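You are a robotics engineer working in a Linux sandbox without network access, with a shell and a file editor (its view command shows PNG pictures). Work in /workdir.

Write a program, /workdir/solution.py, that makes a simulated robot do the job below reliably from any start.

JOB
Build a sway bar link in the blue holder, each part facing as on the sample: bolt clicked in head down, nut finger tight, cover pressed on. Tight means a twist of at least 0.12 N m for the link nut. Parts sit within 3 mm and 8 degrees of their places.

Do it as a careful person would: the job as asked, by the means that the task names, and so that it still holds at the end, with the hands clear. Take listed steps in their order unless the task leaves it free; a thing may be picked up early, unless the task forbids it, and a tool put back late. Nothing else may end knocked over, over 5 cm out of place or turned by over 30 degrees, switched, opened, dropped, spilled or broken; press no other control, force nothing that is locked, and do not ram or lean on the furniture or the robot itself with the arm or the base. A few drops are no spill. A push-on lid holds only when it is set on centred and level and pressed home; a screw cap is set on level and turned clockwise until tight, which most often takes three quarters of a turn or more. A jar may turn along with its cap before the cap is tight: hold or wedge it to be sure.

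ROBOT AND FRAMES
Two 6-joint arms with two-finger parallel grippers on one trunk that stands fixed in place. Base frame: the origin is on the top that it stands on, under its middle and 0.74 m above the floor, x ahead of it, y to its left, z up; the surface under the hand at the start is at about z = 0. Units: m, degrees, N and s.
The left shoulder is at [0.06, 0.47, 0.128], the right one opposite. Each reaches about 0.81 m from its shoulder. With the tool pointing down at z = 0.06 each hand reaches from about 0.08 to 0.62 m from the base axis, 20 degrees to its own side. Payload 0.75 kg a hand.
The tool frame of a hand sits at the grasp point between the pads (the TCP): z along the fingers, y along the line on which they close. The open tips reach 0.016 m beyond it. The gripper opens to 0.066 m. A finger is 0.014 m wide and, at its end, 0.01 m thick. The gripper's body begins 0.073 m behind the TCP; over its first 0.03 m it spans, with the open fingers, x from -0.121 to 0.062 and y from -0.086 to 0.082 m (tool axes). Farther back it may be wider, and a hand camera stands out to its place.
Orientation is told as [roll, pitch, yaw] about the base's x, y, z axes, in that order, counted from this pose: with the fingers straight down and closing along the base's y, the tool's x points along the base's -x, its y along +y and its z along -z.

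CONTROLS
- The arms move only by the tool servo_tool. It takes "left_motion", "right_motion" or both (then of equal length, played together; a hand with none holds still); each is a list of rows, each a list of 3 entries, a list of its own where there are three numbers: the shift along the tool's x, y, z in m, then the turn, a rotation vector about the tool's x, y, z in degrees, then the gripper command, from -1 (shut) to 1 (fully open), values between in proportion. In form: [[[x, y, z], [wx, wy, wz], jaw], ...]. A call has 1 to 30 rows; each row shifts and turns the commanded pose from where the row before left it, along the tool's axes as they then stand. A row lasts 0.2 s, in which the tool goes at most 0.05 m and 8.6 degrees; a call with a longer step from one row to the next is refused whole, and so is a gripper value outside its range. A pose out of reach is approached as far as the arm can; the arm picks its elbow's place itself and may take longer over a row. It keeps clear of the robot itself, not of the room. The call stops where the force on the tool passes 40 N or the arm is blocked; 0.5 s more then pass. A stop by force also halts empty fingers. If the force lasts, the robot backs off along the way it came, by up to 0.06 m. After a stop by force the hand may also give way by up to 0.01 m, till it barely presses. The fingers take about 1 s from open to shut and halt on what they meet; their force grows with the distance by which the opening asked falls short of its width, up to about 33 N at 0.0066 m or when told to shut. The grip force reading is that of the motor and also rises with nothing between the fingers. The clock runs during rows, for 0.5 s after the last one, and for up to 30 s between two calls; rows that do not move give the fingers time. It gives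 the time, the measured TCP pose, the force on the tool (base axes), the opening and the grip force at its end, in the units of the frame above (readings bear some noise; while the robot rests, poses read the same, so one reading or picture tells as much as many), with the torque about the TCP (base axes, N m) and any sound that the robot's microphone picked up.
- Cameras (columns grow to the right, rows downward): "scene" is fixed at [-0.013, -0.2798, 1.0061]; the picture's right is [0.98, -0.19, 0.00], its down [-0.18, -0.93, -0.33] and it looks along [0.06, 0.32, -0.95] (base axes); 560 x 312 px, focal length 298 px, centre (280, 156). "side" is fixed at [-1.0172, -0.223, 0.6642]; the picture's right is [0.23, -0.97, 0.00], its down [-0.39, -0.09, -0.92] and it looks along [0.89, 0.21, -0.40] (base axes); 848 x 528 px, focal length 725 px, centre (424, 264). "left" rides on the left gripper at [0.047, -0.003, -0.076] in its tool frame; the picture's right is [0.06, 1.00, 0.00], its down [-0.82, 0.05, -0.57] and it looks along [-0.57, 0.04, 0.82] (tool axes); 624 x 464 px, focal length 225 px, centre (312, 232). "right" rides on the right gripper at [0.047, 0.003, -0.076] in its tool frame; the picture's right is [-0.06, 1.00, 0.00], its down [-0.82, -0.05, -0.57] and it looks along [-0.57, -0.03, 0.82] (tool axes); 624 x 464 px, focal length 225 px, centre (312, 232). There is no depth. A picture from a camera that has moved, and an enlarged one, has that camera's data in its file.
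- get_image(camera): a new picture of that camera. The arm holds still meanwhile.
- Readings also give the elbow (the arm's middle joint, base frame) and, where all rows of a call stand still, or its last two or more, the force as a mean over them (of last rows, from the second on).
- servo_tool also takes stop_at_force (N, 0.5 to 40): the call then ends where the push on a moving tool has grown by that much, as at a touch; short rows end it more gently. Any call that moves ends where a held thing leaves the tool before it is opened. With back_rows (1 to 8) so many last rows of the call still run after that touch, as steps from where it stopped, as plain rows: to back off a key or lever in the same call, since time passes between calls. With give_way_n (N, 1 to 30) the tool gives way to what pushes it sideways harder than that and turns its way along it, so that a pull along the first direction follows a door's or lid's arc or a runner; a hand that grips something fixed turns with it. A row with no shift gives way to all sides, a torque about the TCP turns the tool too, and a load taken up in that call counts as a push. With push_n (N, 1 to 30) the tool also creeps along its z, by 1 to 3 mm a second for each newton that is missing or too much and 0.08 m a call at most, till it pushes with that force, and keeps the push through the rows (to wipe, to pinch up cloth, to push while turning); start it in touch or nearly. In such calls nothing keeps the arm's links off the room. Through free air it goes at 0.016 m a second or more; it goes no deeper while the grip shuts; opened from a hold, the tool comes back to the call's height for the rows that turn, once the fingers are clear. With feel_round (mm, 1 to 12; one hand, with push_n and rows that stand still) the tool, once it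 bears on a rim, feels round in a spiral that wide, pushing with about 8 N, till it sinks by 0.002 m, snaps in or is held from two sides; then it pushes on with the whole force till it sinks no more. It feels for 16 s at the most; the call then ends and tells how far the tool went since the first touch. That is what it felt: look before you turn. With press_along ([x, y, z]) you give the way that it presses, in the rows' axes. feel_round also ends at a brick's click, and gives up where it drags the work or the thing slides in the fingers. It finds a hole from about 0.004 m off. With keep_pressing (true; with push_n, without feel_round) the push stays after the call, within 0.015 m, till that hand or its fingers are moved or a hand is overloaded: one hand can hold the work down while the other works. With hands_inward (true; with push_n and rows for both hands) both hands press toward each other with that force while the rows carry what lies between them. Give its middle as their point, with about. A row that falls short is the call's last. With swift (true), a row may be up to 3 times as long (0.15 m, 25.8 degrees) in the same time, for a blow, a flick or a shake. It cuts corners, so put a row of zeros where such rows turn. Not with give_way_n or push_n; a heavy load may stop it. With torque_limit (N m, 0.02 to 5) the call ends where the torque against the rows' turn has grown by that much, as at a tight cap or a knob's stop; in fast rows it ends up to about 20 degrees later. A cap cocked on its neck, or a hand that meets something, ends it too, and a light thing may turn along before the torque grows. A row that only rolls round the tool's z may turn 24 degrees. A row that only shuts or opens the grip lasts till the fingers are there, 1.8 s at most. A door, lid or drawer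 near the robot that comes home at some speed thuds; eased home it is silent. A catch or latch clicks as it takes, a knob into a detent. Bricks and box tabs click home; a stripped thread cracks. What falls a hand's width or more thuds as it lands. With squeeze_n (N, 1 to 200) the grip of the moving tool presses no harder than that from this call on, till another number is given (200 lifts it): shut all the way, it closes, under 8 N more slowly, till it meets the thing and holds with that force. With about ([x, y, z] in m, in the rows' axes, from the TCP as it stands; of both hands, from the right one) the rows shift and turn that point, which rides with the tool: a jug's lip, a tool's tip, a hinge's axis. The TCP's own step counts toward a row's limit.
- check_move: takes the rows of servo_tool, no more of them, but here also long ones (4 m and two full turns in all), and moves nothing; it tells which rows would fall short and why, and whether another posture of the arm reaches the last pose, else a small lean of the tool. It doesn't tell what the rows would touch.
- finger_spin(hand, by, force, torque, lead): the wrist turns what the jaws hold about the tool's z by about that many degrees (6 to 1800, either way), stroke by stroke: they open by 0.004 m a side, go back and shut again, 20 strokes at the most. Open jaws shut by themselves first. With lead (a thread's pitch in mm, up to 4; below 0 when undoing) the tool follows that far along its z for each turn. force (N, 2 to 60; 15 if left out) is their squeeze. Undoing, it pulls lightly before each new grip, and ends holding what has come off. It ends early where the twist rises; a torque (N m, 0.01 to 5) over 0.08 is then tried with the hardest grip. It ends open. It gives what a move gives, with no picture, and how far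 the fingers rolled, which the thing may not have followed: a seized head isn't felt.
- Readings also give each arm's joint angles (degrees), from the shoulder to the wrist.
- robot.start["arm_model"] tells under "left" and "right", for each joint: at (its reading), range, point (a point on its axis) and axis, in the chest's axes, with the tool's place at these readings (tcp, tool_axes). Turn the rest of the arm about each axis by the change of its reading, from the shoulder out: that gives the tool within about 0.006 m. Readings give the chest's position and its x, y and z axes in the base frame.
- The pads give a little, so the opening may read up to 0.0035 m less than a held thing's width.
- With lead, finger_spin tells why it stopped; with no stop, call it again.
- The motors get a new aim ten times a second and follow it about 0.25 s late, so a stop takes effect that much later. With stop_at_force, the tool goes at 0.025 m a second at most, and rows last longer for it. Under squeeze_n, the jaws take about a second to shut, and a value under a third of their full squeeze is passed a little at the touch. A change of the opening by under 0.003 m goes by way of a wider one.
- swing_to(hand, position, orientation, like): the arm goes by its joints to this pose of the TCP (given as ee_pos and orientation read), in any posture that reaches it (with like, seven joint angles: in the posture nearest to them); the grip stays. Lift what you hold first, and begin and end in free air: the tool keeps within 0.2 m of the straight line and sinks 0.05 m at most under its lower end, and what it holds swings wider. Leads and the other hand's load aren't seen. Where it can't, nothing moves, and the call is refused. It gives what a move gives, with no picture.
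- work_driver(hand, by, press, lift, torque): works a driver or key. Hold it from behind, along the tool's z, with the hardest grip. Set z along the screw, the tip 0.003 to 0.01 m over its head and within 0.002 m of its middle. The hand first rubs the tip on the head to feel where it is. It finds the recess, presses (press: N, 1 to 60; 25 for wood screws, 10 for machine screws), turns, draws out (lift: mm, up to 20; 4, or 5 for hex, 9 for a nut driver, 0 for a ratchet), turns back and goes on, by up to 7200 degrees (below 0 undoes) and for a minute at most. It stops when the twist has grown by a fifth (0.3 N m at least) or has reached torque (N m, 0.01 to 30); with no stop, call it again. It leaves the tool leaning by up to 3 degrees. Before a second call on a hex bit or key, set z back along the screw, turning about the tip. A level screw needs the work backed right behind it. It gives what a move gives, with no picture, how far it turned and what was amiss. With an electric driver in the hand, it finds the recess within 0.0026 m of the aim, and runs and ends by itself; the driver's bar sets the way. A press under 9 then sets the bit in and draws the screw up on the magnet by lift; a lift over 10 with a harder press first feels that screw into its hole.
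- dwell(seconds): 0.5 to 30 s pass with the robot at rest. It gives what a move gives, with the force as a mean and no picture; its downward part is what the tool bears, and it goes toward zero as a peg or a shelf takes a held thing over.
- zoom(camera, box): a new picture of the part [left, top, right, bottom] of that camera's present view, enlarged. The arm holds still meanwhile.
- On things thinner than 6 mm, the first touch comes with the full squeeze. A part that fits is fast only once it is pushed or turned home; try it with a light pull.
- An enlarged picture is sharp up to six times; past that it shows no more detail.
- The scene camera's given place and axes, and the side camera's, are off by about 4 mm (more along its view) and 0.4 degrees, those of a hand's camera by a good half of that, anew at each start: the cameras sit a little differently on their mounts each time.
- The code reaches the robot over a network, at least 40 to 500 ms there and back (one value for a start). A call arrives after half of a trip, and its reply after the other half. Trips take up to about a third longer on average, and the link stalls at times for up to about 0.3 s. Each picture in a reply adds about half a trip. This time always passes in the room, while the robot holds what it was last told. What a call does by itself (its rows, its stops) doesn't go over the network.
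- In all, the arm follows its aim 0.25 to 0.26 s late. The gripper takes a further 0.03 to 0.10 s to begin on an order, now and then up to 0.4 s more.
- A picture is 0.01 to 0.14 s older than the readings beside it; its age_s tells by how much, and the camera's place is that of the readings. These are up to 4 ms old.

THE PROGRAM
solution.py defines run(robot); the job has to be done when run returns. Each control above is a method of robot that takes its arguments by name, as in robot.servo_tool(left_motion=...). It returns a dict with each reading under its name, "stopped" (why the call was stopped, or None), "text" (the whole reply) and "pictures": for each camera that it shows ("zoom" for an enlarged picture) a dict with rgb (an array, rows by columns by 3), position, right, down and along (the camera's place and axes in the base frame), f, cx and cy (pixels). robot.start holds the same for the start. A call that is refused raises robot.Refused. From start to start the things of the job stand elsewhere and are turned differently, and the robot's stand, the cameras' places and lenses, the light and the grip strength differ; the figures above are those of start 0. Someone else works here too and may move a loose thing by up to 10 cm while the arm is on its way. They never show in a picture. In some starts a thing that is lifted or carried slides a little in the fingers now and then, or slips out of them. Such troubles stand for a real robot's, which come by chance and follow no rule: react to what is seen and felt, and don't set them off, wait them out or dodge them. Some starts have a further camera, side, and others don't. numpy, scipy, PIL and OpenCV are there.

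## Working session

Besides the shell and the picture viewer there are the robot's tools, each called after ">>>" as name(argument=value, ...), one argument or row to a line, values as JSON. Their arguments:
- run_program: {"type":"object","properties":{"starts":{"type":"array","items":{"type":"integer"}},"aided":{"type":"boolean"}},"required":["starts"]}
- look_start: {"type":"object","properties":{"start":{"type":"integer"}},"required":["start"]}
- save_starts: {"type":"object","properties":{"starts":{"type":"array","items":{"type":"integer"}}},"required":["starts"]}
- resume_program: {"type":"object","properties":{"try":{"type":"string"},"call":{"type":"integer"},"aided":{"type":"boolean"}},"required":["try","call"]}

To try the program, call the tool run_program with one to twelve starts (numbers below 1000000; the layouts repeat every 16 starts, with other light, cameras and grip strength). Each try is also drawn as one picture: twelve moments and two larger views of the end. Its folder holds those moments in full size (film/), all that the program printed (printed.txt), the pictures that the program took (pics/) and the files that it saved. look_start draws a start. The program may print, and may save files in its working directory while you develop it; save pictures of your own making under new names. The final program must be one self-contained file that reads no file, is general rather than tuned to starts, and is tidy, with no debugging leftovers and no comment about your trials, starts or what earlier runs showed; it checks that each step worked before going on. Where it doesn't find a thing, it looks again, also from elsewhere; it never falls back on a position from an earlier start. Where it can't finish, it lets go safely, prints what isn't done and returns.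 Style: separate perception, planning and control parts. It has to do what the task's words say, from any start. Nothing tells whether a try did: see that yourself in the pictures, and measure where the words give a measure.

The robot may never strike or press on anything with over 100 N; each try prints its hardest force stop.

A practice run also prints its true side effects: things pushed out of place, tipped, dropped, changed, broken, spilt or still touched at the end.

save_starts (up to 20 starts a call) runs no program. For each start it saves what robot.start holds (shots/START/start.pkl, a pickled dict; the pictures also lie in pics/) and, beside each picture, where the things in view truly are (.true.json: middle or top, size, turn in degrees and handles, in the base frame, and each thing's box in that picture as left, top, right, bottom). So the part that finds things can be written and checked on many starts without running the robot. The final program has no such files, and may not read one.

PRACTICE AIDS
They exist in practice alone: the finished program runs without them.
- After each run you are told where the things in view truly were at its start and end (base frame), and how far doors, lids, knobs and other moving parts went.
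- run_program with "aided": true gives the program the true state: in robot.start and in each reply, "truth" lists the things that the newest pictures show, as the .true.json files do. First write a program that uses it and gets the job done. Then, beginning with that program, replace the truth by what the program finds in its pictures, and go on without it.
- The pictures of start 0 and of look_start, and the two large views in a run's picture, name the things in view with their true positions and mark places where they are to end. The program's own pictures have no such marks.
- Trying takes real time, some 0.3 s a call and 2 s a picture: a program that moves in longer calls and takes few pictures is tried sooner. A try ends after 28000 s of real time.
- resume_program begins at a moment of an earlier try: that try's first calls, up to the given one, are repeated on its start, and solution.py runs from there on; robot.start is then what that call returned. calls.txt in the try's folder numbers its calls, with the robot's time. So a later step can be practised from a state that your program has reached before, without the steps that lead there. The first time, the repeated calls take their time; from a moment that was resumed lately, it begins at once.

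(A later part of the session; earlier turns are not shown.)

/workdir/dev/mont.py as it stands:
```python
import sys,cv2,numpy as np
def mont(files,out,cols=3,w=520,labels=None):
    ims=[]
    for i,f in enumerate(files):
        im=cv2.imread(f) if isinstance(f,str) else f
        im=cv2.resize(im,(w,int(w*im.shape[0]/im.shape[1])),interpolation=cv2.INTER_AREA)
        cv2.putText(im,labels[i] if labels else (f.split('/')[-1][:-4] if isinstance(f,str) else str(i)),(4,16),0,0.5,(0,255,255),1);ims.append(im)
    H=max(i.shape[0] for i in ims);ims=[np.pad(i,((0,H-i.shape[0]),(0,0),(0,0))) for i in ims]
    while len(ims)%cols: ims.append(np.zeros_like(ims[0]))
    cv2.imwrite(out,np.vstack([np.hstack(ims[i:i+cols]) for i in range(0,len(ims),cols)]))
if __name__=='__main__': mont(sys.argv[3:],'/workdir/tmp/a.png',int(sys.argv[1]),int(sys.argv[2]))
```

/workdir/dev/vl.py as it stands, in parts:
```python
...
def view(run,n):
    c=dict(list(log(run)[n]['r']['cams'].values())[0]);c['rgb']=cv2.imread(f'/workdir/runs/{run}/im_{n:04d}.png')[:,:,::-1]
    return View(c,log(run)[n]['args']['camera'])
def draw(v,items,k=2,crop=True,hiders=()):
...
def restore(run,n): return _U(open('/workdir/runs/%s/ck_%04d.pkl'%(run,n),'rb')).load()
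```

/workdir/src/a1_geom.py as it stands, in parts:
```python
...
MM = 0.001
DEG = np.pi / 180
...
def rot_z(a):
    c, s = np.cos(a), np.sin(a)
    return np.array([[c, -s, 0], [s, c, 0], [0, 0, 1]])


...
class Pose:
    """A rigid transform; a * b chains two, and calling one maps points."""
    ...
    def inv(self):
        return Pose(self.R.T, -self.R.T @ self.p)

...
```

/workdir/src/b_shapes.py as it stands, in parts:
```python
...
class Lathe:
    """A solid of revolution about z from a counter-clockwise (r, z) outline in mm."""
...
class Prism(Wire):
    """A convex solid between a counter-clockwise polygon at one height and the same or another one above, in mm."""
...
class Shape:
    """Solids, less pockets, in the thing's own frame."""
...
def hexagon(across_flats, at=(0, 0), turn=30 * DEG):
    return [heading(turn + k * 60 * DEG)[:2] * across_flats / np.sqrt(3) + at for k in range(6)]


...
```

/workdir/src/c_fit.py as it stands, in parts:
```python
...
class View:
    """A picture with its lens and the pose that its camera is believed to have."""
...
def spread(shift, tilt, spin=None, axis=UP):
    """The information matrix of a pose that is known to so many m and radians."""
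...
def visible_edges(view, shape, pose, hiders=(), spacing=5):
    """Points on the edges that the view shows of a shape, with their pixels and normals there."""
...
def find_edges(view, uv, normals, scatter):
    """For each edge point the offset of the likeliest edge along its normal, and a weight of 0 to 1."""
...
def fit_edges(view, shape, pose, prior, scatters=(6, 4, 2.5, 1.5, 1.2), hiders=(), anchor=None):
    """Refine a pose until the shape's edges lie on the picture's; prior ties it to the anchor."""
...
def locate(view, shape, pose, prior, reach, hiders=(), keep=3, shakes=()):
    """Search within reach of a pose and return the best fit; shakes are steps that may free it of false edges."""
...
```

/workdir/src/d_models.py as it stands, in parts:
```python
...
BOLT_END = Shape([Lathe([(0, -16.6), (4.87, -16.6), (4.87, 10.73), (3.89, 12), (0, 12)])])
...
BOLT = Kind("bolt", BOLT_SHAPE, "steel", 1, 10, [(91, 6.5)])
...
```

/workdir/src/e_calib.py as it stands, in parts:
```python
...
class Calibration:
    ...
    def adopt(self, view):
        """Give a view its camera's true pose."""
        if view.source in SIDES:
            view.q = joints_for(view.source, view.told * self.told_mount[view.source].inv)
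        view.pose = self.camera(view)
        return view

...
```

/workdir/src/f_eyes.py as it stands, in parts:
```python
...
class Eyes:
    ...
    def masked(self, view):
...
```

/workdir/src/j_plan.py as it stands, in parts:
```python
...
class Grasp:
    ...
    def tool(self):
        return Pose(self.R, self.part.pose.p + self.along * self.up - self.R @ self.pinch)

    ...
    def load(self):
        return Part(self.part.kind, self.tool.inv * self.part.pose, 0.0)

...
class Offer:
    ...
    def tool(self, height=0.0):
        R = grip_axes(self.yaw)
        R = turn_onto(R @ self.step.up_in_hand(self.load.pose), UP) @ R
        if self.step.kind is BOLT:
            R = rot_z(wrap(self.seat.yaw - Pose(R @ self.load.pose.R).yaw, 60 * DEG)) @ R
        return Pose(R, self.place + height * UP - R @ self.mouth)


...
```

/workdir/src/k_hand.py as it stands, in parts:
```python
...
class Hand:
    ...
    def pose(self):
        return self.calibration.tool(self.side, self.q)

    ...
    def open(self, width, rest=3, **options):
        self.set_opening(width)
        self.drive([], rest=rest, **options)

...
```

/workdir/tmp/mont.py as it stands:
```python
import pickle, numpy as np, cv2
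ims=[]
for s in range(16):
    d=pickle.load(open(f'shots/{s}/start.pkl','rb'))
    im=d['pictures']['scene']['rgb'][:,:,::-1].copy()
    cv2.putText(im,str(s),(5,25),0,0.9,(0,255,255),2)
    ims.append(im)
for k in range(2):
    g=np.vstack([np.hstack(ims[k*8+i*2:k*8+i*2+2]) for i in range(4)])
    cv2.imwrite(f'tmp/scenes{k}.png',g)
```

>>> run_program(
  starts=[29,33,35,38],
)

```text
start 29: the program ran to its end; ended at 223 s after 95 calls; force stops 0; side effects: link washer is still touched; picture: runs/022_start29/film.png
truly, at the start (base frame, m): dished washer middle [0.233, 0.13, 0.023], turned -92.0 degrees; red bushing middle [0.256, 0.005, 0.01], turned -126.0 degrees; red bushing middle [0.072, -0.188, 0.029], turned -95.0 degrees; dished washer middle [0.196, -0.263, 0.018], turned -95.0 degrees; black spacer middle [0.14, -0.095, 0.036], turned 139.0 degrees; dished washer middle [0.137, -0.193, 0.023], turned -95.0 degrees; red bushing middle [0.092, -0.344, 0.01], turned -20.0 degrees; red bushing middle [0.298, 0.128, 0.029], turned -92.0 degrees; dished washer middle [0.17, 0.197, 0.018], turned -92.0 degrees; long link bolt middle [0.3, 0.193, 0.091], turned -92.0 degrees; link nut middle [0.067, -0.253, 0.023], turned -95.0 degrees; yellow nut cover middle [0.203, 0.028, 0.009], turned 169.0 degrees; sample link middle [0.34, -0.14, 0.094], turned -90.0 degrees; sample sign middle [0.34, -0.265, 0.023], turned -90.0 degrees; washer fluid jug middle [0.54, -0.52, 0.135], turned -82.0 degrees; bolt board middle [0.234, 0.165, 0.017], turned -92.0 degrees
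truly, at the end (base frame, m): dished washer middle [0.232, 0.131, 0.023], turned -92.0 degrees; red bushing middle [0.256, 0.005, 0.01], turned -126.0 degrees; red bushing middle [0.072, -0.188, 0.029], turned -95.0 degrees; dished washer middle [0.196, -0.263, 0.018], turned -95.0 degrees; black spacer middle [0.14, -0.095, 0.036], turned 139.0 degrees; dished washer middle [0.123, -0.041, 0.198], turned -104.0 degrees; red bushing middle [0.092, -0.344, 0.01], turned -20.0 degrees; red bushing middle [0.297, 0.129, 0.029], turned -92.0 degrees; dished washer middle [0.169, 0.197, 0.018], turned -92.0 degrees; long link bolt middle [0.115, -0.069, 0.104], turned -151.0 degrees; link nut middle [0.067, -0.253, 0.023], turned -95.0 degrees; yellow nut cover middle [0.203, 0.028, 0.009], turned 169.0 degrees; nut board middle [0.134, -0.228, 0.013], turned -95.0 degrees; sample link middle [0.34, -0.14, 0.094], turned -90.0 degrees; bolt board middle [0.233, 0.166, 0.017], turned -92.0 degrees; sample sign middle [0.34, -0.265, 0.023], turned -90.0 degrees
ne 2246, in main
    try: B.mount(step);break
         ~~~~~~~^^^^^^
  File "solution.py", line 2186, in mount
    {BOLT: self.seat_bolt}.get(step.kind, self.thread_on)(hand, offer)
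    ~~~~~~~~~~~~~~~~~~~~~~~~~~~~~~~~~~~~~~~~~~~~~~~~~~~~~^^^^^^^^^^^^^
  File "solution.py", line 2171, in thread_on
    self.sight_tip(hand, offer)
    ~~~~~~~~~~~~~~^^^^^^^^^^^^^
  File "solution.py", line 2111, in sight_tip
    raise Stuck("the bolt's tip is not seen")
<run_path>.Stuck: the bolt's tip is not seen

start 33: the program ran to its end; ended at 188 s after 90 calls; force stops 0; side effects: link washer is still touched; picture: runs/022_start33/film.png
truly, at the start (base frame, m): dished washer middle [0.177, -0.175, 0.023], turned 97.0 degrees; red bushing middle [-0.013, -0.219, 0.01], turned -97.0 degrees; red bushing middle [0.151, 0.164, 0.029], turned 92.0 degrees; dished washer middle [0.018, 0.223, 0.018], turned 92.0 degrees; black spacer middle [0.151, -0.088, 0.028], turned 28.0 degrees; dished washer middle [0.086, 0.161, 0.023], turned 92.0 degrees; red bushing middle [0.008, 0.307, 0.01], turned 73.0 degrees; red bushing middle [0.112, -0.183, 0.029], turned 97.0 degrees; dished washer middle [0.249, -0.231, 0.018], turned 97.0 degrees; long link bolt middle [0.121, -0.248, 0.091], turned 97.0 degrees; link nut middle [0.148, 0.229, 0.023], turned 92.0 degrees; yellow nut cover middle [0.222, 0.051, 0.009], turned 139.0 degrees; bolt board middle [0.181, -0.21, 0.017], turned 97.0 degrees; nut board middle [0.084, 0.196, 0.013], turned 92.0 degrees
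truly, at the end (base frame, m): dished washer middle [0.132, 0.011, 0.203], turned 127.0 degrees; red bushing middle [-0.013, -0.219, 0.01], turned -97.0 degrees; red bushing middle [0.151, 0.164, 0.029], turned 92.0 degrees; dished washer middle [0.018, 0.223, 0.018], turned 92.0 degrees; black spacer middle [0.151, -0.088, 0.028], turned 28.0 degrees; dished washer middle [0.086, 0.161, 0.023], turned 92.0 degrees; red bushing middle [0.008, 0.307, 0.01], turned 73.0 degrees; red bushing middle [0.112, -0.185, 0.029], turned 98.0 degrees; dished washer middle [0.249, -0.232, 0.018], turned 98.0 degrees; long link bolt middle [0.201, 0.0, 0.021], turned 109.0 degrees; link nut middle [0.148, 0.229, 0.023], turned 92.0 degrees; yellow nut cover middle [0.222, 0.051, 0.009], turned 139.0 degrees; nut board middle [0.084, 0.196, 0.013], turned 92.0 degrees; sample link middle [-0.09, 0.09, 0.094], turned 90.0 degrees; bolt board middle [0.181, -0.211, 0.017], turned 98.0 degrees; sample sign middle [-0.09, 0.215, 0.023], turned 90.0 degrees
ne 2246, in main
    try: B.mount(step);break
         ~~~~~~~^^^^^^
  File "solution.py", line 2186, in mount
    {BOLT: self.seat_bolt}.get(step.kind, self.thread_on)(hand, offer)
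    ~~~~~~~~~~~~~~~~~~~~~~~~~~~~~~~~~~~~~~~~~~~~~~~~~~~~~^^^^^^^^^^^^^
  File "solution.py", line 2171, in thread_on
    self.sight_tip(hand, offer)
    ~~~~~~~~~~~~~~^^^^^^^^^^^^^
  File "solution.py", line 2111, in sight_tip
    raise Stuck("the bolt's tip is not seen")
<run_path>.Stuck: the bolt's tip is not seen

start 35: the program ran to its end; ended at 180 s after 96 calls; force stops 0; side effects: link washer is still touched; picture: runs/022_start35/film.png
truly, at the start (base frame, m): dished washer middle [0.198, -0.151, 0.023], turned 77.0 degrees; red bushing middle [0.153, -0.316, 0.01], turned -149.0 degrees; red bushing middle [0.251, 0.193, 0.029], turned 97.0 degrees; dished washer middle [0.115, 0.242, 0.018], turned 97.0 degrees; black spacer middle [-0.003, -0.195, 0.028], turned -174.0 degrees; dished washer middle [0.187, 0.185, 0.023], turned 97.0 degrees; red bushing middle [0.297, 0.276, 0.01], turned 24.0 degrees; red bushing middle [0.134, -0.137, 0.029], turned 77.0 degrees; dished washer middle [0.247, -0.228, 0.018], turned 77.0 degrees; long link bolt middle [0.12, -0.2, 0.091], turned 77.0 degrees; link nut middle [0.244, 0.257, 0.023], turned 97.0 degrees; yellow nut cover middle [0.031, 0.301, 0.009], turned -62.0 degrees; bolt board middle [0.19, -0.185, 0.017], turned 77.0 degrees; nut board middle [0.183, 0.22, 0.013], turned 97.0 degrees
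truly, at the end (base frame, m): dished washer middle [0.197, -0.151, 0.023], turned 78.0 degrees; red bushing middle [0.153, -0.316, 0.01], turned -149.0 degrees; red bushing middle [0.251, 0.193, 0.029], turned 97.0 degrees; dished washer middle [0.114, 0.243, 0.018], turned 97.0 degrees; black spacer middle [-0.003, -0.195, 0.028], turned -174.0 degrees; dished washer middle [0.132, -0.012, 0.193], turned 76.0 degrees; red bushing middle [0.297, 0.276, 0.01], turned 24.0 degrees; red bushing middle [0.134, -0.138, 0.029], turned 78.0 degrees; dished washer middle [0.247, -0.229, 0.018], turned 78.0 degrees; long link bolt middle [0.165, 0.064, 0.02], turned 173.0 degrees; link nut middle [0.244, 0.258, 0.023], turned 97.0 degrees; yellow nut cover middle [0.031, 0.301, 0.009], turned -62.0 degrees; bolt board middle [0.189, -0.186, 0.017], turned 78.0 degrees; sample link middle [-0.09, 0.09, 0.094], turned 90.0 degrees; nut board middle [0.182, 0.221, 0.013], turned 97.0 degrees; sample sign middle [-0.09, 0.215, 0.023], turned 90.0 degrees
ne 2246, in main
    try: B.mount(step);break
         ~~~~~~~^^^^^^
  File "solution.py", line 2186, in mount
    {BOLT: self.seat_bolt}.get(step.kind, self.thread_on)(hand, offer)
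    ~~~~~~~~~~~~~~~~~~~~~~~~~~~~~~~~~~~~~~~~~~~~~~~~~~~~~^^^^^^^^^^^^^
  File "solution.py", line 2171, in thread_on
    self.sight_tip(hand, offer)
    ~~~~~~~~~~~~~~^^^^^^^^^^^^^
  File "solution.py", line 2111, in sight_tip
    raise Stuck("the bolt's tip is not seen")
<run_path>.Stuck: the bolt's tip is not seen

start 38: the program ran to its end; ended at 231 s after 118 calls; force stops 0; side effects: link washer is still touched; picture: runs/022_start38/film.png
truly, at the start (base frame, m): dished washer middle [0.152, 0.252, 0.023], turned -72.0 degrees; red bushing middle [0.092, 0.324, 0.019], turned 157.0 degrees; red bushing middle [0.1, -0.074, 0.029], turned -95.0 degrees; dished washer middle [0.223, -0.151, 0.018], turned -95.0 degrees; black spacer middle [0.133, 0.02, 0.036], turned -49.0 degrees; dished washer middle [0.164, -0.08, 0.023], turned -95.0 degrees; red bushing middle [0.039, -0.249, 0.01], turned -164.0 degrees; red bushing middle [0.214, 0.271, 0.029], turned -72.0 degrees; dished washer middle [0.071, 0.294, 0.018], turned -72.0 degrees; long link bolt middle [0.194, 0.333, 0.091], turned -72.0 degrees; link nut middle [0.094, -0.139, 0.023], turned -95.0 degrees; yellow nut cover middle [-0.022, -0.108, 0.009], turned -88.0 degrees; sample link middle [0.34, -0.04, 0.094], turned -90.0 degrees; sample sign middle [0.34, -0.165, 0.023], turned -90.0 degrees; grease tube middle [0.54, 0.41, 0.075], turned -96.0 degrees; nut board middle [0.161, -0.115, 0.013], turned -95.0 degrees
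truly, at the end (base frame, m): dished washer middle [0.152, 0.252, 0.023], turned -72.0 degrees; red bushing middle [0.09, 0.324, 0.019], turned 157.0 degrees; red bushing middle [0.099, -0.074, 0.029], turned -96.0 degrees; dished washer middle [0.223, -0.151, 0.018], turned -95.0 degrees; black spacer middle [0.185, -0.003, 0.008], turned -159.0 degrees; dished washer middle [0.125, 0.039, 0.208], turned -75.0 degrees; red bushing middle [0.039, -0.249, 0.01], turned -164.0 degrees; red bushing middle [0.213, 0.272, 0.029], turned -72.0 degrees; dished washer middle [0.07, 0.294, 0.018], turned -72.0 degrees; long link bolt middle [0.139, -0.027, 0.024], turned 25.0 degrees; link nut middle [0.094, -0.139, 0.023], turned -95.0 degrees; yellow nut cover middle [-0.022, -0.108, 0.009], turned -88.0 degrees; nut board middle [0.161, -0.115, 0.013], turned -95.0 degrees; sample link middle [0.34, -0.04, 0.094], turned -90.0 degrees; bolt board middle [0.141, 0.286, 0.017], turned -72.0 degrees; washer fluid jug middle [0.54, -0.42, 0.135], turned -82.0 degrees
ne 2246, in main
    try: B.mount(step);break
         ~~~~~~~^^^^^^
  File "solution.py", line 2186, in mount
    {BOLT: self.seat_bolt}.get(step.kind, self.thread_on)(hand, offer)
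    ~~~~~~~~~~~~~~~~~~~~~~~~~~~~~~~~~~~~~~~~~~~~~~~~~~~~~^^^^^^^^^^^^^
  File "solution.py", line 2171, in thread_on
    self.sight_tip(hand, offer)
    ~~~~~~~~~~~~~~^^^^^^^^^^^^^
  File "solution.py", line 2111, in sight_tip
    raise Stuck("the bolt's tip is not seen")
<run_path>.Stuck: the bolt's tip is not seen
```

```bash
cd /workdir/runs; for s in 29 33 35 38; do echo == $s; grep -v -e nudge -e '   seen' -e '^ ' 022_start$s/notes.txt | sed -n '/calibrated/,/mounted bolt/p;/ tip /p' | cut -c1-170; done
```

```text
== 29
[49] CHECKPOINT calibrated t=127
[49] TAKE bolt ('bolt board', 3) left cost 0.4 clearance 7 bite 8.0 axis [ 0.11 -0.13 -0.98]
[53] refit bolt 0.58 [ 0.28 -1.4  -0.31  0.01  0.24 -0.  ] [299.54 193.15  90.69]
[55] refit bolt 0.6 [ 0.23  0.09  0.25  0.02 -0.01  0.  ] [299.77 193.23  90.94]
[56] settled 1 [-0.26  0.72 -0.81] 0.87 [ 0.06  0.12 -0.06]
[58] settled 1 [ 0.29 -0.1   0.54] 0.35 [-0.47 -0.34 -0.05]
[59] gripped 8.5 [-0.69  0.05 -0.43]
[62] load 0.43 [-1.21 -0.13  2.89 -0.26  0.73 -1.42] [11.34 -0.13 80.25] [-10.17   0.19 -56.39]
[62] OFFER left cost 0.5 [-81.46  26.87  59.35  -4.64  84.67  28.1 ]
[62] CHECKPOINT held bolt t=157
[64] fixture left holder doubt 0.7 score 0.54 True 1.9851158415997259 [-0.66  0.    1.42 -0.42 -1.01 -0.02]
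[66] load 0.52 [-1.11  0.21  5.67 -0.68  0.66 -3.87] [10.22  0.08 85.92] [-10.81   0.23 -56.27]
[74] settled 8 [-0.37  0.73 -1.77] 0.54 [-0.72  0.51  0.06]
[75] sunk [ 0.51 -0.19 -5.89]
[76] pressed [ 0.16 -0.12 -7.69]
[77] pressed [ 0.42 -0.8  -7.69]
[78] pressed [ 0.47 -2.18 -8.08]
[80] CHECKPOINT mounted bolt t=192
[95] tip 0.06 204 [  5.67   1.62 190.24] ray [ 0.14  0.56 -0.81]
[95] STUCK the bolt's tip is not seen
<run_path>.Stuck: the bolt's tip is not seen
== 33
[51] CHECKPOINT calibrated t=119
[51] TAKE bolt ('bolt board', 3) right cost 0.4 clearance 7 bite 8.0 axis [ 0.06  0.16 -0.98]
[53] refit bolt 0.68 [ 0.66  0.06 -0.67 -0.08 -0.07  0.  ] [ 131.76 -247.95   90.33]
[55] refit bolt 0.72 [ 0.15  0.36  0.39 -0.08 -0.02 -0.  ] [ 131.91 -247.59   90.72]
[55] settled 0 [ 0.04  1.45 -1.12] 1.14 [-0.33  0.09 -0.12]
[57] settled 1 [ 0.2   0.26 -0.81] 0.22 [-0.27  0.02  0.16]
[58] gripped 8.5 [-0.22 -0.09  0.76]
[61] load 0.5 [-1.38 -0.36  7.12 -1.25  1.05 -4.78] [12.9  -0.36 85.45] [-11.35  -0.1  -56.16]
[61] OFFER right cost 0.4 [82.53 15.43 76.15 -4.95 78.1  25.31]
[61] CHECKPOINT held bolt t=134
[63] fixture right holder doubt 0.7 score 0.51 True 1.4788414717445117 [ 0.03  0.24  0.39 -0.21  0.95 -0.24]
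[65] load 0.52 [-0.66 -0.03  1.25  1.3   0.01  6.36] [12.24 -0.39 86.7 ] [-11.34  -0.09 -56.16]
[71] settled 5 [-0.18  0.05  0.28] 0.19 [ 0.09 -0.08  0.23]
[72] sunk [-0.98 -0.2  -7.59]
[73] pressed [-0.99  0.01 -7.59]
[74] pressed [-0.94  0.69 -7.57]
[75] pressed [-0.57  1.45 -7.44]
[77] CHECKPOINT mounted bolt t=166
[90] tip 0.04 260 [ -3.37   2.55 188.68] ray [ 0.09  0.47 -0.88]
[90] STUCK the bolt's tip is not seen
<run_path>.Stuck: the bolt's tip is not seen
== 35
[48] CHECKPOINT calibrated t=106
[48] TAKE bolt ('bolt board', 3) right cost 0.4 clearance 7 bite 8.0 axis [ 0.03  0.17 -0.98]
[50] refit bolt 0.69 [ 0.12  0.51  0.65 -0.06  0.06  0.01] [ 117.9  -202.2    91.65]
[52] refit bolt 0.66 [-0.06  0.32  0.2  -0.02 -0.06 -0.  ] [ 117.84 -201.88   91.85]
[52] settled 0 [ 0.33  0.09 -1.88] 0.39 [-0.45  0.1  -0.19]
[54] settled 1 [-0.23  0.18  0.82] 0.34 [ 0.23 -0.04  0.03]
[55] gripped 8.7 [-0.31  0.45 -1.48]
[58] load 0.34 [-2.03 -0.59  4.81  0.71  0.7   2.37] [11.34 -0.59 81.05] [-10.38   0.21 -56.35]
[58] OFFER right cost 0.4 [ 80.51  14.87  77.71   2.89  77.38 -14.95]
[58] CHECKPOINT held bolt t=124
[60] fixture right holder doubt 0.7 score 0.52 True 1.753698029055146 [-0.62 -0.02 -0.65 -0.55  1.09 -0.13]
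[62] load 0.43 [-0.8  -0.06  2.09  0.43  0.4   1.37] [10.54 -0.65 83.14] [-10.78   0.38 -56.27]
[76] UNSETTLED [0.09 3.06 0.07] [ 0.41 -0.02 -0.32]
[77] sunk [-0.97 -2.86 -5.34]
[78] pressed [-0.97 -2.75 -5.34]
[79] pressed [-0.9  -0.1  -5.62]
[80] pressed [-1.02  1.5  -5.81]
[82] CHECKPOINT mounted bolt t=156
[96] tip 0.07 180 [ -0.86  -2.23 190.21] ray [ 0.11 -0.56 -0.82]
[96] STUCK the bolt's tip is not seen
<run_path>.Stuck: the bolt's tip is not seen
== 38
[75] CHECKPOINT calibrated t=162
[75] TAKE bolt ('bolt board', 3) left cost 0.4 clearance 7 bite 8.0 axis [ 0.13 -0.11 -0.98]
[77] refit bolt 0.68 [-0.04 -0.23  1.58  0.07 -0.46 -0.02] [200.42 330.94  92.58]
[79] refit bolt 0.68 [-0.16 -0.09  0.24 -0.05  0.01 -0.  ] [200.27 330.86  92.83]
[79] settled 0 [-0.17 -0.02 -1.23] 0.48 [ 0.18  0.18 -0.21]
[80] settled 0 [-0.26 -0.01  0.25] 0.23 [ 0.11  0.12 -0.25]
[81] gripped 8.6 [-0.02  0.11 -0.96]
[84] load 0.48 [-1.1   0.29  3.65  0.37  0.7   0.13] [13.25  0.29 80.28] [-10.46   0.03 -56.33]
[84] OFFER left cost 0.4 [-83.52   6.6   89.23   4.82  74.78 -27.14]
[84] CHECKPOINT held bolt t=177
[86] fixture left holder doubt 0.7 score 0.61 True 1.647362832734883 [-0.   -0.71 -2.07  0.98 -0.56  0.01]
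[88] load 0.57 [-0.08 -0.12  0.12 -0.61 -0.04 -3.57] [13.17  0.17 80.41] [-10.41   0.08 -56.34]
[97] settled 9 [-0.03 -0.17  0.05] 0.17 [ 0.01 -0.26 -0.6 ]
[98] sunk [ 0.58  1.9  -3.67]
[99] pressed [ 0.69  1.8  -3.67]
[100] pressed [ 1.    0.7  -3.77]
[101] pressed [ 1.65 -1.26 -4.16]
[103] CHECKPOINT mounted bolt t=206
[118] tip 0.23 305 [ -0.16  -2.14 191.03] ray [ 0.07 -0.49 -0.87]
[118] STUCK the bolt's tip is not seen
<run_path>.Stuck: the bolt's tip is not seen
```

```bash
cd /workdir/dev; cat > g30.py <<'EOF'
from vl import *
ims=[]
for run,n,ns in (('022_start33',61,(60,61,64,65)),('022_start35',58,(57,58,61,62))):
    rig=restore(run,n);h=[h for h in rig.hands.values() if h.load][0]
    for k in ns:
        v=rig.calibration.adopt(view(run,k));tool=rig.calibration.tool(h.side,v.q)
        im=draw(v,[(BOLT.shape,tool*h.load.pose)],k=1,crop=False);cv2.imwrite(f'/workdir/tmp/b{len(ims)}.png',im);ims.append(f'/workdir/tmp/b{len(ims)}.png')
os.system('python3 mont.py 4 480 '+' '.join(ims))
EOF
OPENBLAS_NUM_THREADS=1 python3 g30.py
```

```text
(no output)
```

View /workdir/tmp/a.png

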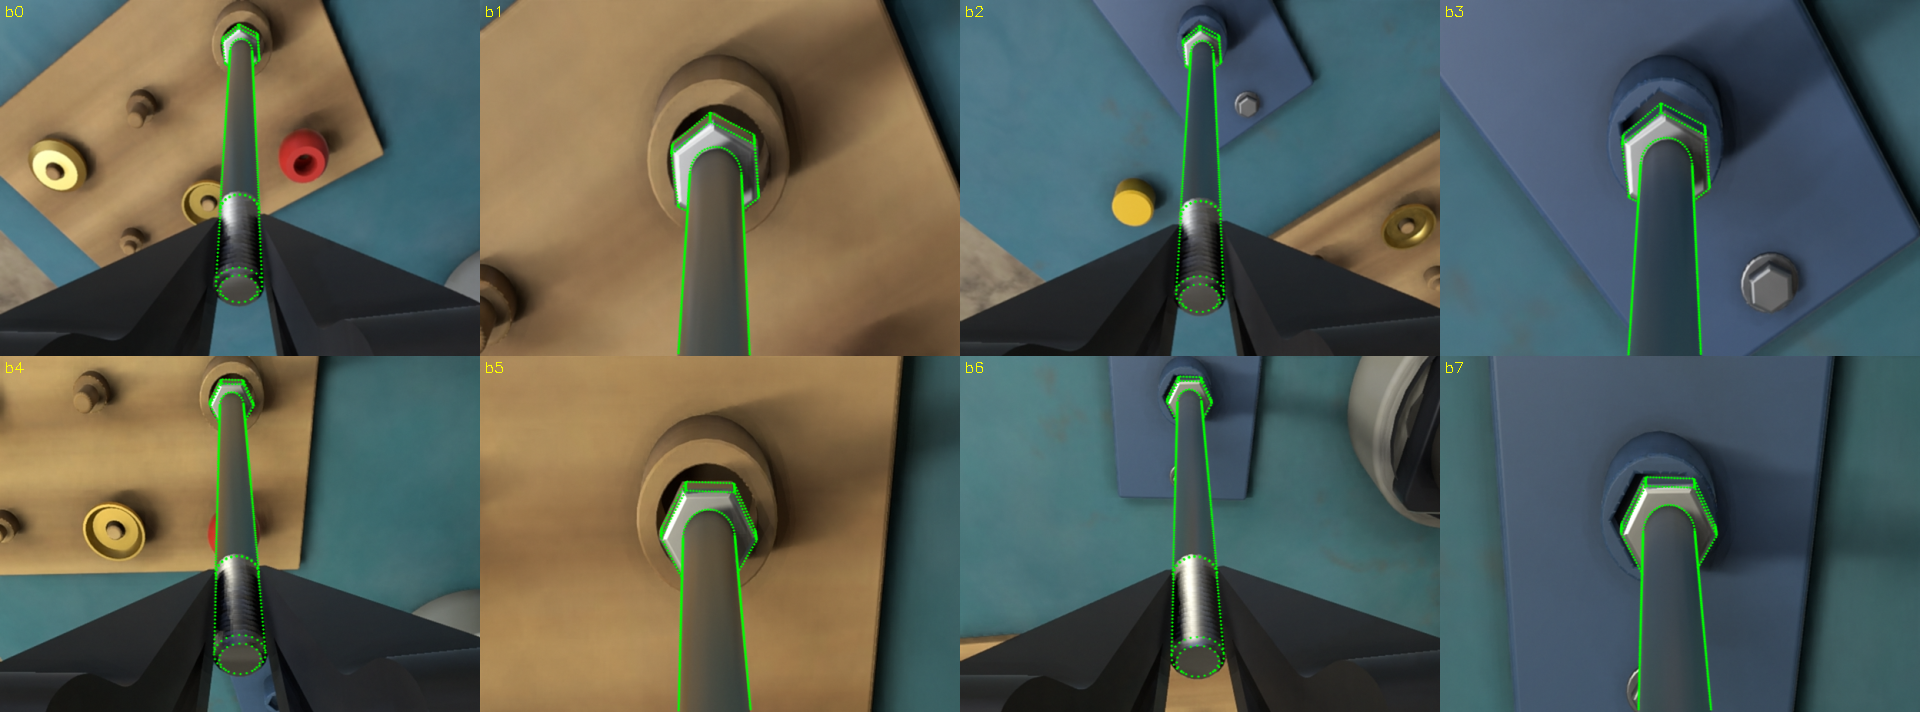

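```bash
cd /workdir/dev; cat > g31.py <<'EOF'
from vl import *
ims=[]
for run,k,c in (('022_start33',61,(305,210)),('022_start35',58,(297,225)),('022_start35',62,(298,215)),('022_start29',62,(312,232)),('022_start38',84,(312,232)),('022_start38',88,(312,232))):
    im=cv2.imread(f'/workdir/runs/{run}/im_{k:04d}.png');im=cv2.resize(cv2.getRectSubPix(im,(200,200),c),None,fx=3,fy=3,interpolation=cv2.INTER_CUBIC)
    cv2.imwrite(f'/workdir/tmp/b{len(ims)}.png',im);ims.append(f'/workdir/tmp/b{len(ims)}.png')
os.system('python3 mont.py 3 500 '+' '.join(ims))
EOF
OPENBLAS_NUM_THREADS=1 python3 g31.py
```

```text
(no output)
```

View /workdir/tmp/a.png

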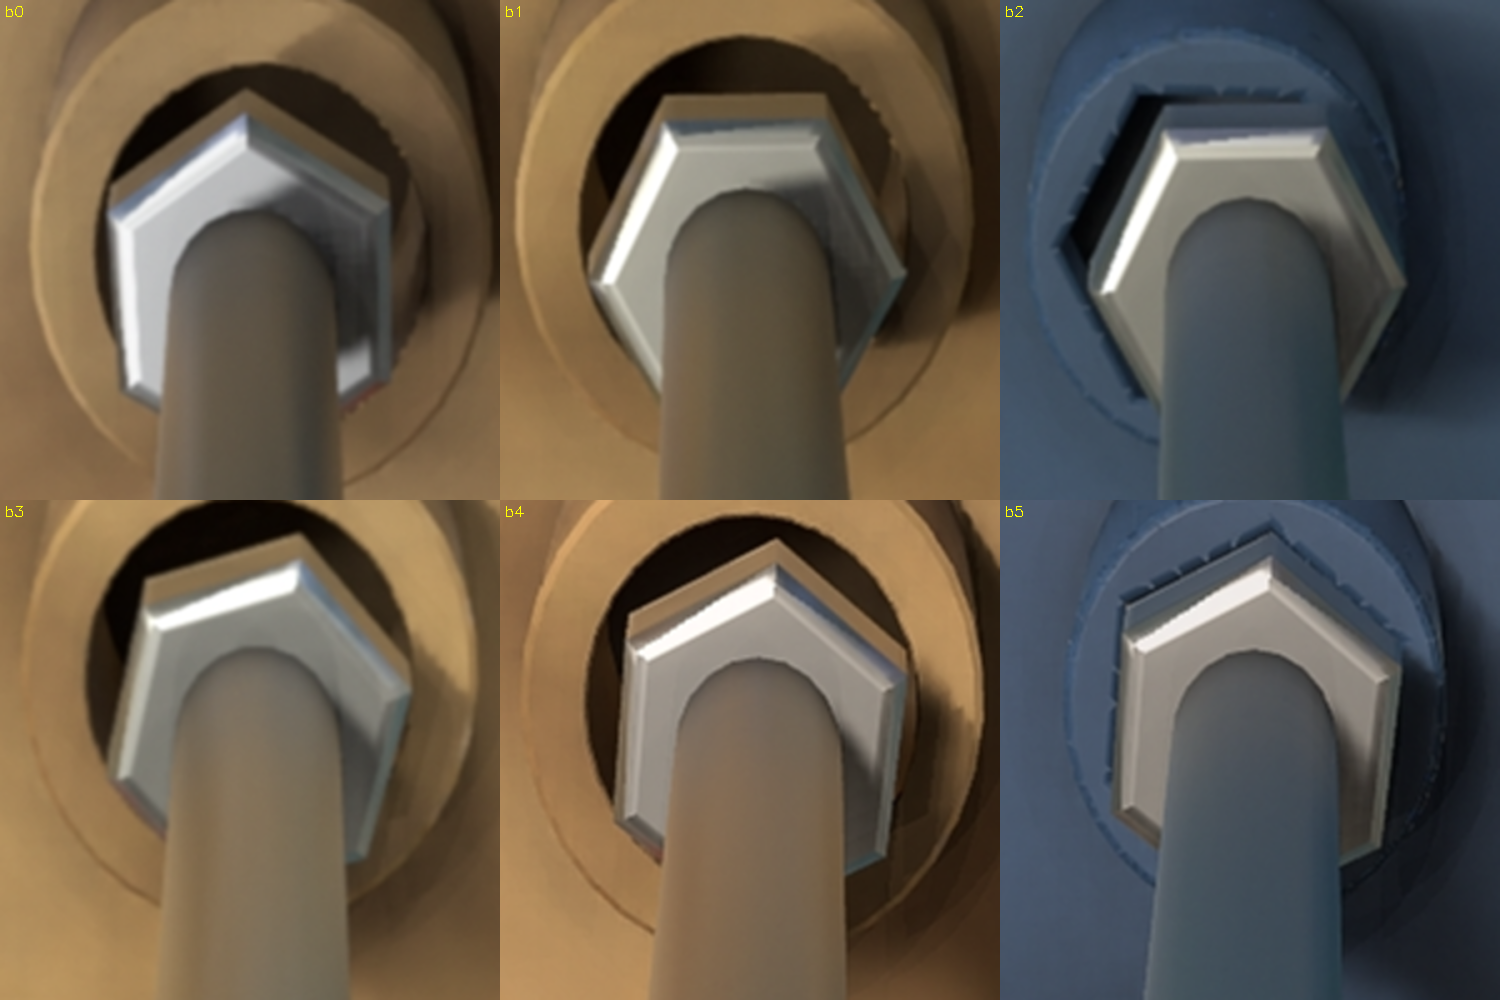

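```bash
cd /workdir/dev; cat > g32.py <<'EOF'
from vl import *
note=lambda *a:None
from scipy.optimize import minimize
def pinned(point,origin,sig):
    J=np.c_[np.eye(3),-np.cross(np.eye(3),point-origin)]
    return J.T@J/sig**2
def make(x):
    af,c,top,R,low=x
    return Shape([Prism(hexagon(af),low,top-c),Prism(hexagon(af),top-c,top,hexagon(af-2*c)),Lathe([(0,top),(R,top),(R,0),(0,0)])])
obs=[];ims=[]
for run,n,pairs in (('022_start33',61,((60,61),(64,65))),('022_start35',58,((57,58),(61,62))),('022_start29',62,((61,62),(65,66))),('022_start38',84,((83,84),(87,88)))):
    rig=restore(run,n);h=[h for h in rig.hands.values() if h.load][0]
    for a,b in pairs:
        v,w=(rig.calibration.adopt(view(run,k)) for k in (a,b));tool=rig.calibration.tool(h.side,v.q)
        ax=h.load.pose.axis;p0=Pose(h.load.pose.R,np.array([2,0,8.7])*MM);e=tool*p0
        rig.hands[h.side].width=0.0085;rig.eyes.masked(v)
        f=locate(v,BOLT_END,e,spread(2*MM,0.5*DEG,20*DEG,e.axis),3*MM)
        print(run,a,round(f.score,2),f.count,tool.inv(f.pose.p)*1000)
        im=draw(v,[(BOLT_END,f.pose)],k=3);cv2.imwrite(f'/workdir/tmp/b{len(ims)}.png',im);ims.append(f'/workdir/tmp/b{len(ims)}.png')
        obs.append((w,Pose(e.R,e([0,0,-.07])),e.p))
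os.system('python3 mont.py 4 350 '+' '.join(ims))
pickle.dump([(dict(rgb=w.rgb,f=w.f,cx=w.centre[0],cy=w.centre[1],position=w.pose.p,right=w.pose.R[:,0],down=w.pose.R[:,1],along=w.pose.R[:,2]),p.R,p.p,e) for w,p,e in obs],open('/workdir/tmp/heads.pkl','wb'))
def ev(x,show=0):
    sh=make(x);S=[];ims=[]
    for w,p,e in obs:
        prior=pinned(e,p.p,0.2*MM)+spread(10*MM,3*DEG,20*DEG,p.axis)
        f=max((fit_edges(w,sh,p*Pose(rot_z(a*DEG)),prior) for a in (0,-8,8)),key=lambda f:f.score);S.append(f.score)
        if show: im=draw(w,[(Shape(sh.solids[:2]),f.pose)],k=4);cv2.imwrite(f'/workdir/tmp/c{len(ims)}.png',im);ims.append(f'/workdir/tmp/c{len(ims)}.png')
    return np.array(S)
x=np.array([16,1.0,-75.6,5,-82]);print(ev(x))
for it in range(2):
  for k,st in ((0,.15),(1,.15),(3,.08),(4,.6),(2,.6)):
    r=[(ev(x+np.eye(5)[k]*st*j).mean(),j) for j in (-2,-1,0,1,2)];x=x+np.eye(5)[k]*st*max(r)[1];print(k,np.array([a for a,_ in r])*100,x)
print(ev(x,1))
EOF
OPENBLAS_NUM_THREADS=1 python3 g32.py
```

```text
022_start33 60 0.73 56 [ 2.72 -0.1   9.74]
022_start33 64 0.75 61 [ 2.71 -0.08  9.79]
022_start35 57 0.72 61 [ 0.94 -0.23  7.86]
022_start35 61 0.71 61 [ 0.92 -0.24  7.94]
022_start29 61 0.65 52 [0.57 0.06 8.43]
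022_start29 65 0.74 52 [0.55 0.04 8.52]
022_start38 83 0.77 55 [2.18 0.27 8.06]
022_start38 87 0.78 57 [2.17 0.28 8.07]
[0.25 0.23 0.24 0.24 0.29 0.25 0.4  0.39]
0 [29.2  28.6  28.75 29.48 28.89] [ 16.15   1.   -75.6    5.   -82.  ]
1 [29.31 29.35 29.48 29.52 29.13] [ 16.15   1.15 -75.6    5.   -82.  ]
3 [32.43 29.25 29.52 28.76 26.3 ] [ 16.15   1.15 -75.6    4.84 -82.  ]
4 [31.99 32.23 32.43 32.96 33.03] [ 16.15   1.15 -75.6    4.84 -80.8 ]
2 [33.89 33.42 33.03 32.14 32.14] [ 16.15   1.15 -76.8    4.84 -80.8 ]
0 [33.43 33.25 33.89 34.63 34.66] [ 16.45   1.15 -76.8    4.84 -80.8 ]
1 [34.24 34.29 34.66 34.92 35.15] [ 16.45   1.45 -76.8    4.84 -80.8 ]
3 [38.4  37.32 35.15 31.67 30.37] [ 16.45   1.45 -76.8    4.68 -80.8 ]
4 [37.94 38.27 38.4  38.38 38.61] [ 16.45   1.45 -76.8    4.68 -79.6 ]
2 [39.22 39.05 38.61 37.88 37.63] [ 16.45   1.45 -78.     4.68 -79.6 ]
[0.44 0.35 0.33 0.35 0.35 0.33 0.5  0.48]
```

View /workdir/tmp/a.png

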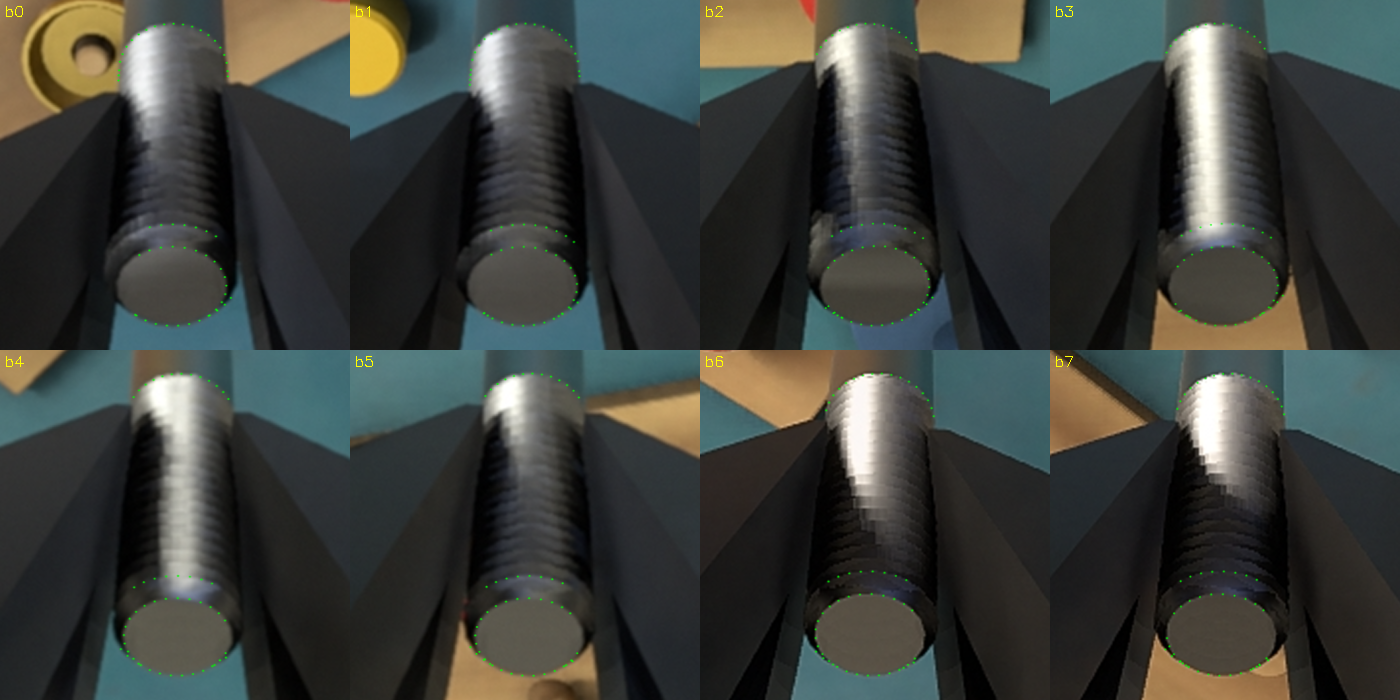

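```bash
cd /workdir/dev; cat > g33.py <<'EOF'
from vl import *
def pinned(point,origin,sig):
    J=np.c_[np.eye(3),-np.cross(np.eye(3),point-origin)]
    return J.T@J/sig**2
def make(x,hi=-60):
    af,c,top,R,low=x
    return Shape([Prism(hexagon(af),low,top-c),Prism(hexagon(af),top-c,top,hexagon(af-2*c)),Lathe([(0,top),(R,top),(R,hi),(0,hi)])])
obs=[[View(c),Pose(R,p),e] for c,R,p,e in pickle.load(open('/workdir/tmp/heads.pkl','rb'))]
ims=[]
def ev(x,show=0,spins=(0,)):
    sh=make(x,0);S=[]
    for o in obs:
        w,p,e=o
        prior=pinned(e,p.p,0.1*MM)+spread(10*MM,3*DEG,20*DEG,p.axis)
        f=max((fit_edges(w,sh,p*Pose(rot_z(a*DEG)),prior) for a in spins),key=lambda f:f.score)
        if len(spins)>1: o[1]=f.pose
        P,uv,nr=visible_edges(w,sh,f.pose,spacing=2);k=f.pose.inv(P)[:,2]<-0.06;fo,wo=find_edges(w,uv[k],nr[k],1.2);S.append(np.mean(wo*np.exp(-0.5*fo**2)))
        if show: im=draw(w,[(make(x),f.pose)],k=4);cv2.imwrite(f'/workdir/tmp/c{len(ims)}.png',im);ims.append(f'/workdir/tmp/c{len(ims)}.png')
    return np.array(S)
x=np.array([16,1.0,-75.6,4.55,-82]);print(ev(x,0,(0,8,-8,20,-20)))
for it in range(2):
  for k,st in ((3,.05),(0,.15),(1,.15),(4,.6),(2,.6)):
    r=[(ev(x+np.eye(5)[k]*st*j).mean(),j) for j in (-2,-1,0,1,2)];x=x+np.eye(5)[k]*st*max(r)[1];print(k,np.array([a for a,_ in r])*100,x)
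  ev(x,0,(0,4,-4))
print(ev(x,1));os.system('python3 mont.py 4 450 '+' '.join(ims))
EOF
OPENBLAS_NUM_THREADS=1 python3 g33.py
```

```text
[0.36 0.32 0.22 0.24 0.22 0.25 0.46 0.36]
3 [29.41 30.45 30.76 30.34 32.6 ] [ 16.     1.   -75.6    4.65 -82.  ]
0 [30.77 31.43 32.6  32.04 30.13] [ 16.     1.   -75.6    4.65 -82.  ]
1 [30.3  32.39 32.6  32.79 33.32] [ 16.     1.3  -75.6    4.65 -82.  ]
4 [32.11 33.03 33.32 33.79 34.31] [ 16.     1.3  -75.6    4.65 -80.8 ]
2 [32.11 34.07 34.31 33.78 32.89] [ 16.     1.3  -75.6    4.65 -80.8 ]
3 [32.61 33.24 34.06 33.99 32.86] [ 16.     1.3  -75.6    4.65 -80.8 ]
0 [30.67 32.62 34.06 34.6  34.06] [ 16.15   1.3  -75.6    4.65 -80.8 ]
1 [33.48 33.34 34.6  34.73 33.2 ] [ 16.15   1.45 -75.6    4.65 -80.8 ]
4 [33.69 34.12 34.73 35.3  35.5 ] [ 16.15   1.45 -75.6    4.65 -79.6 ]
2 [36.12 35.79 35.5  35.52 34.85] [ 16.15   1.45 -76.8    4.65 -79.6 ]
[0.37 0.33 0.26 0.27 0.24 0.43 0.53 0.48]
```

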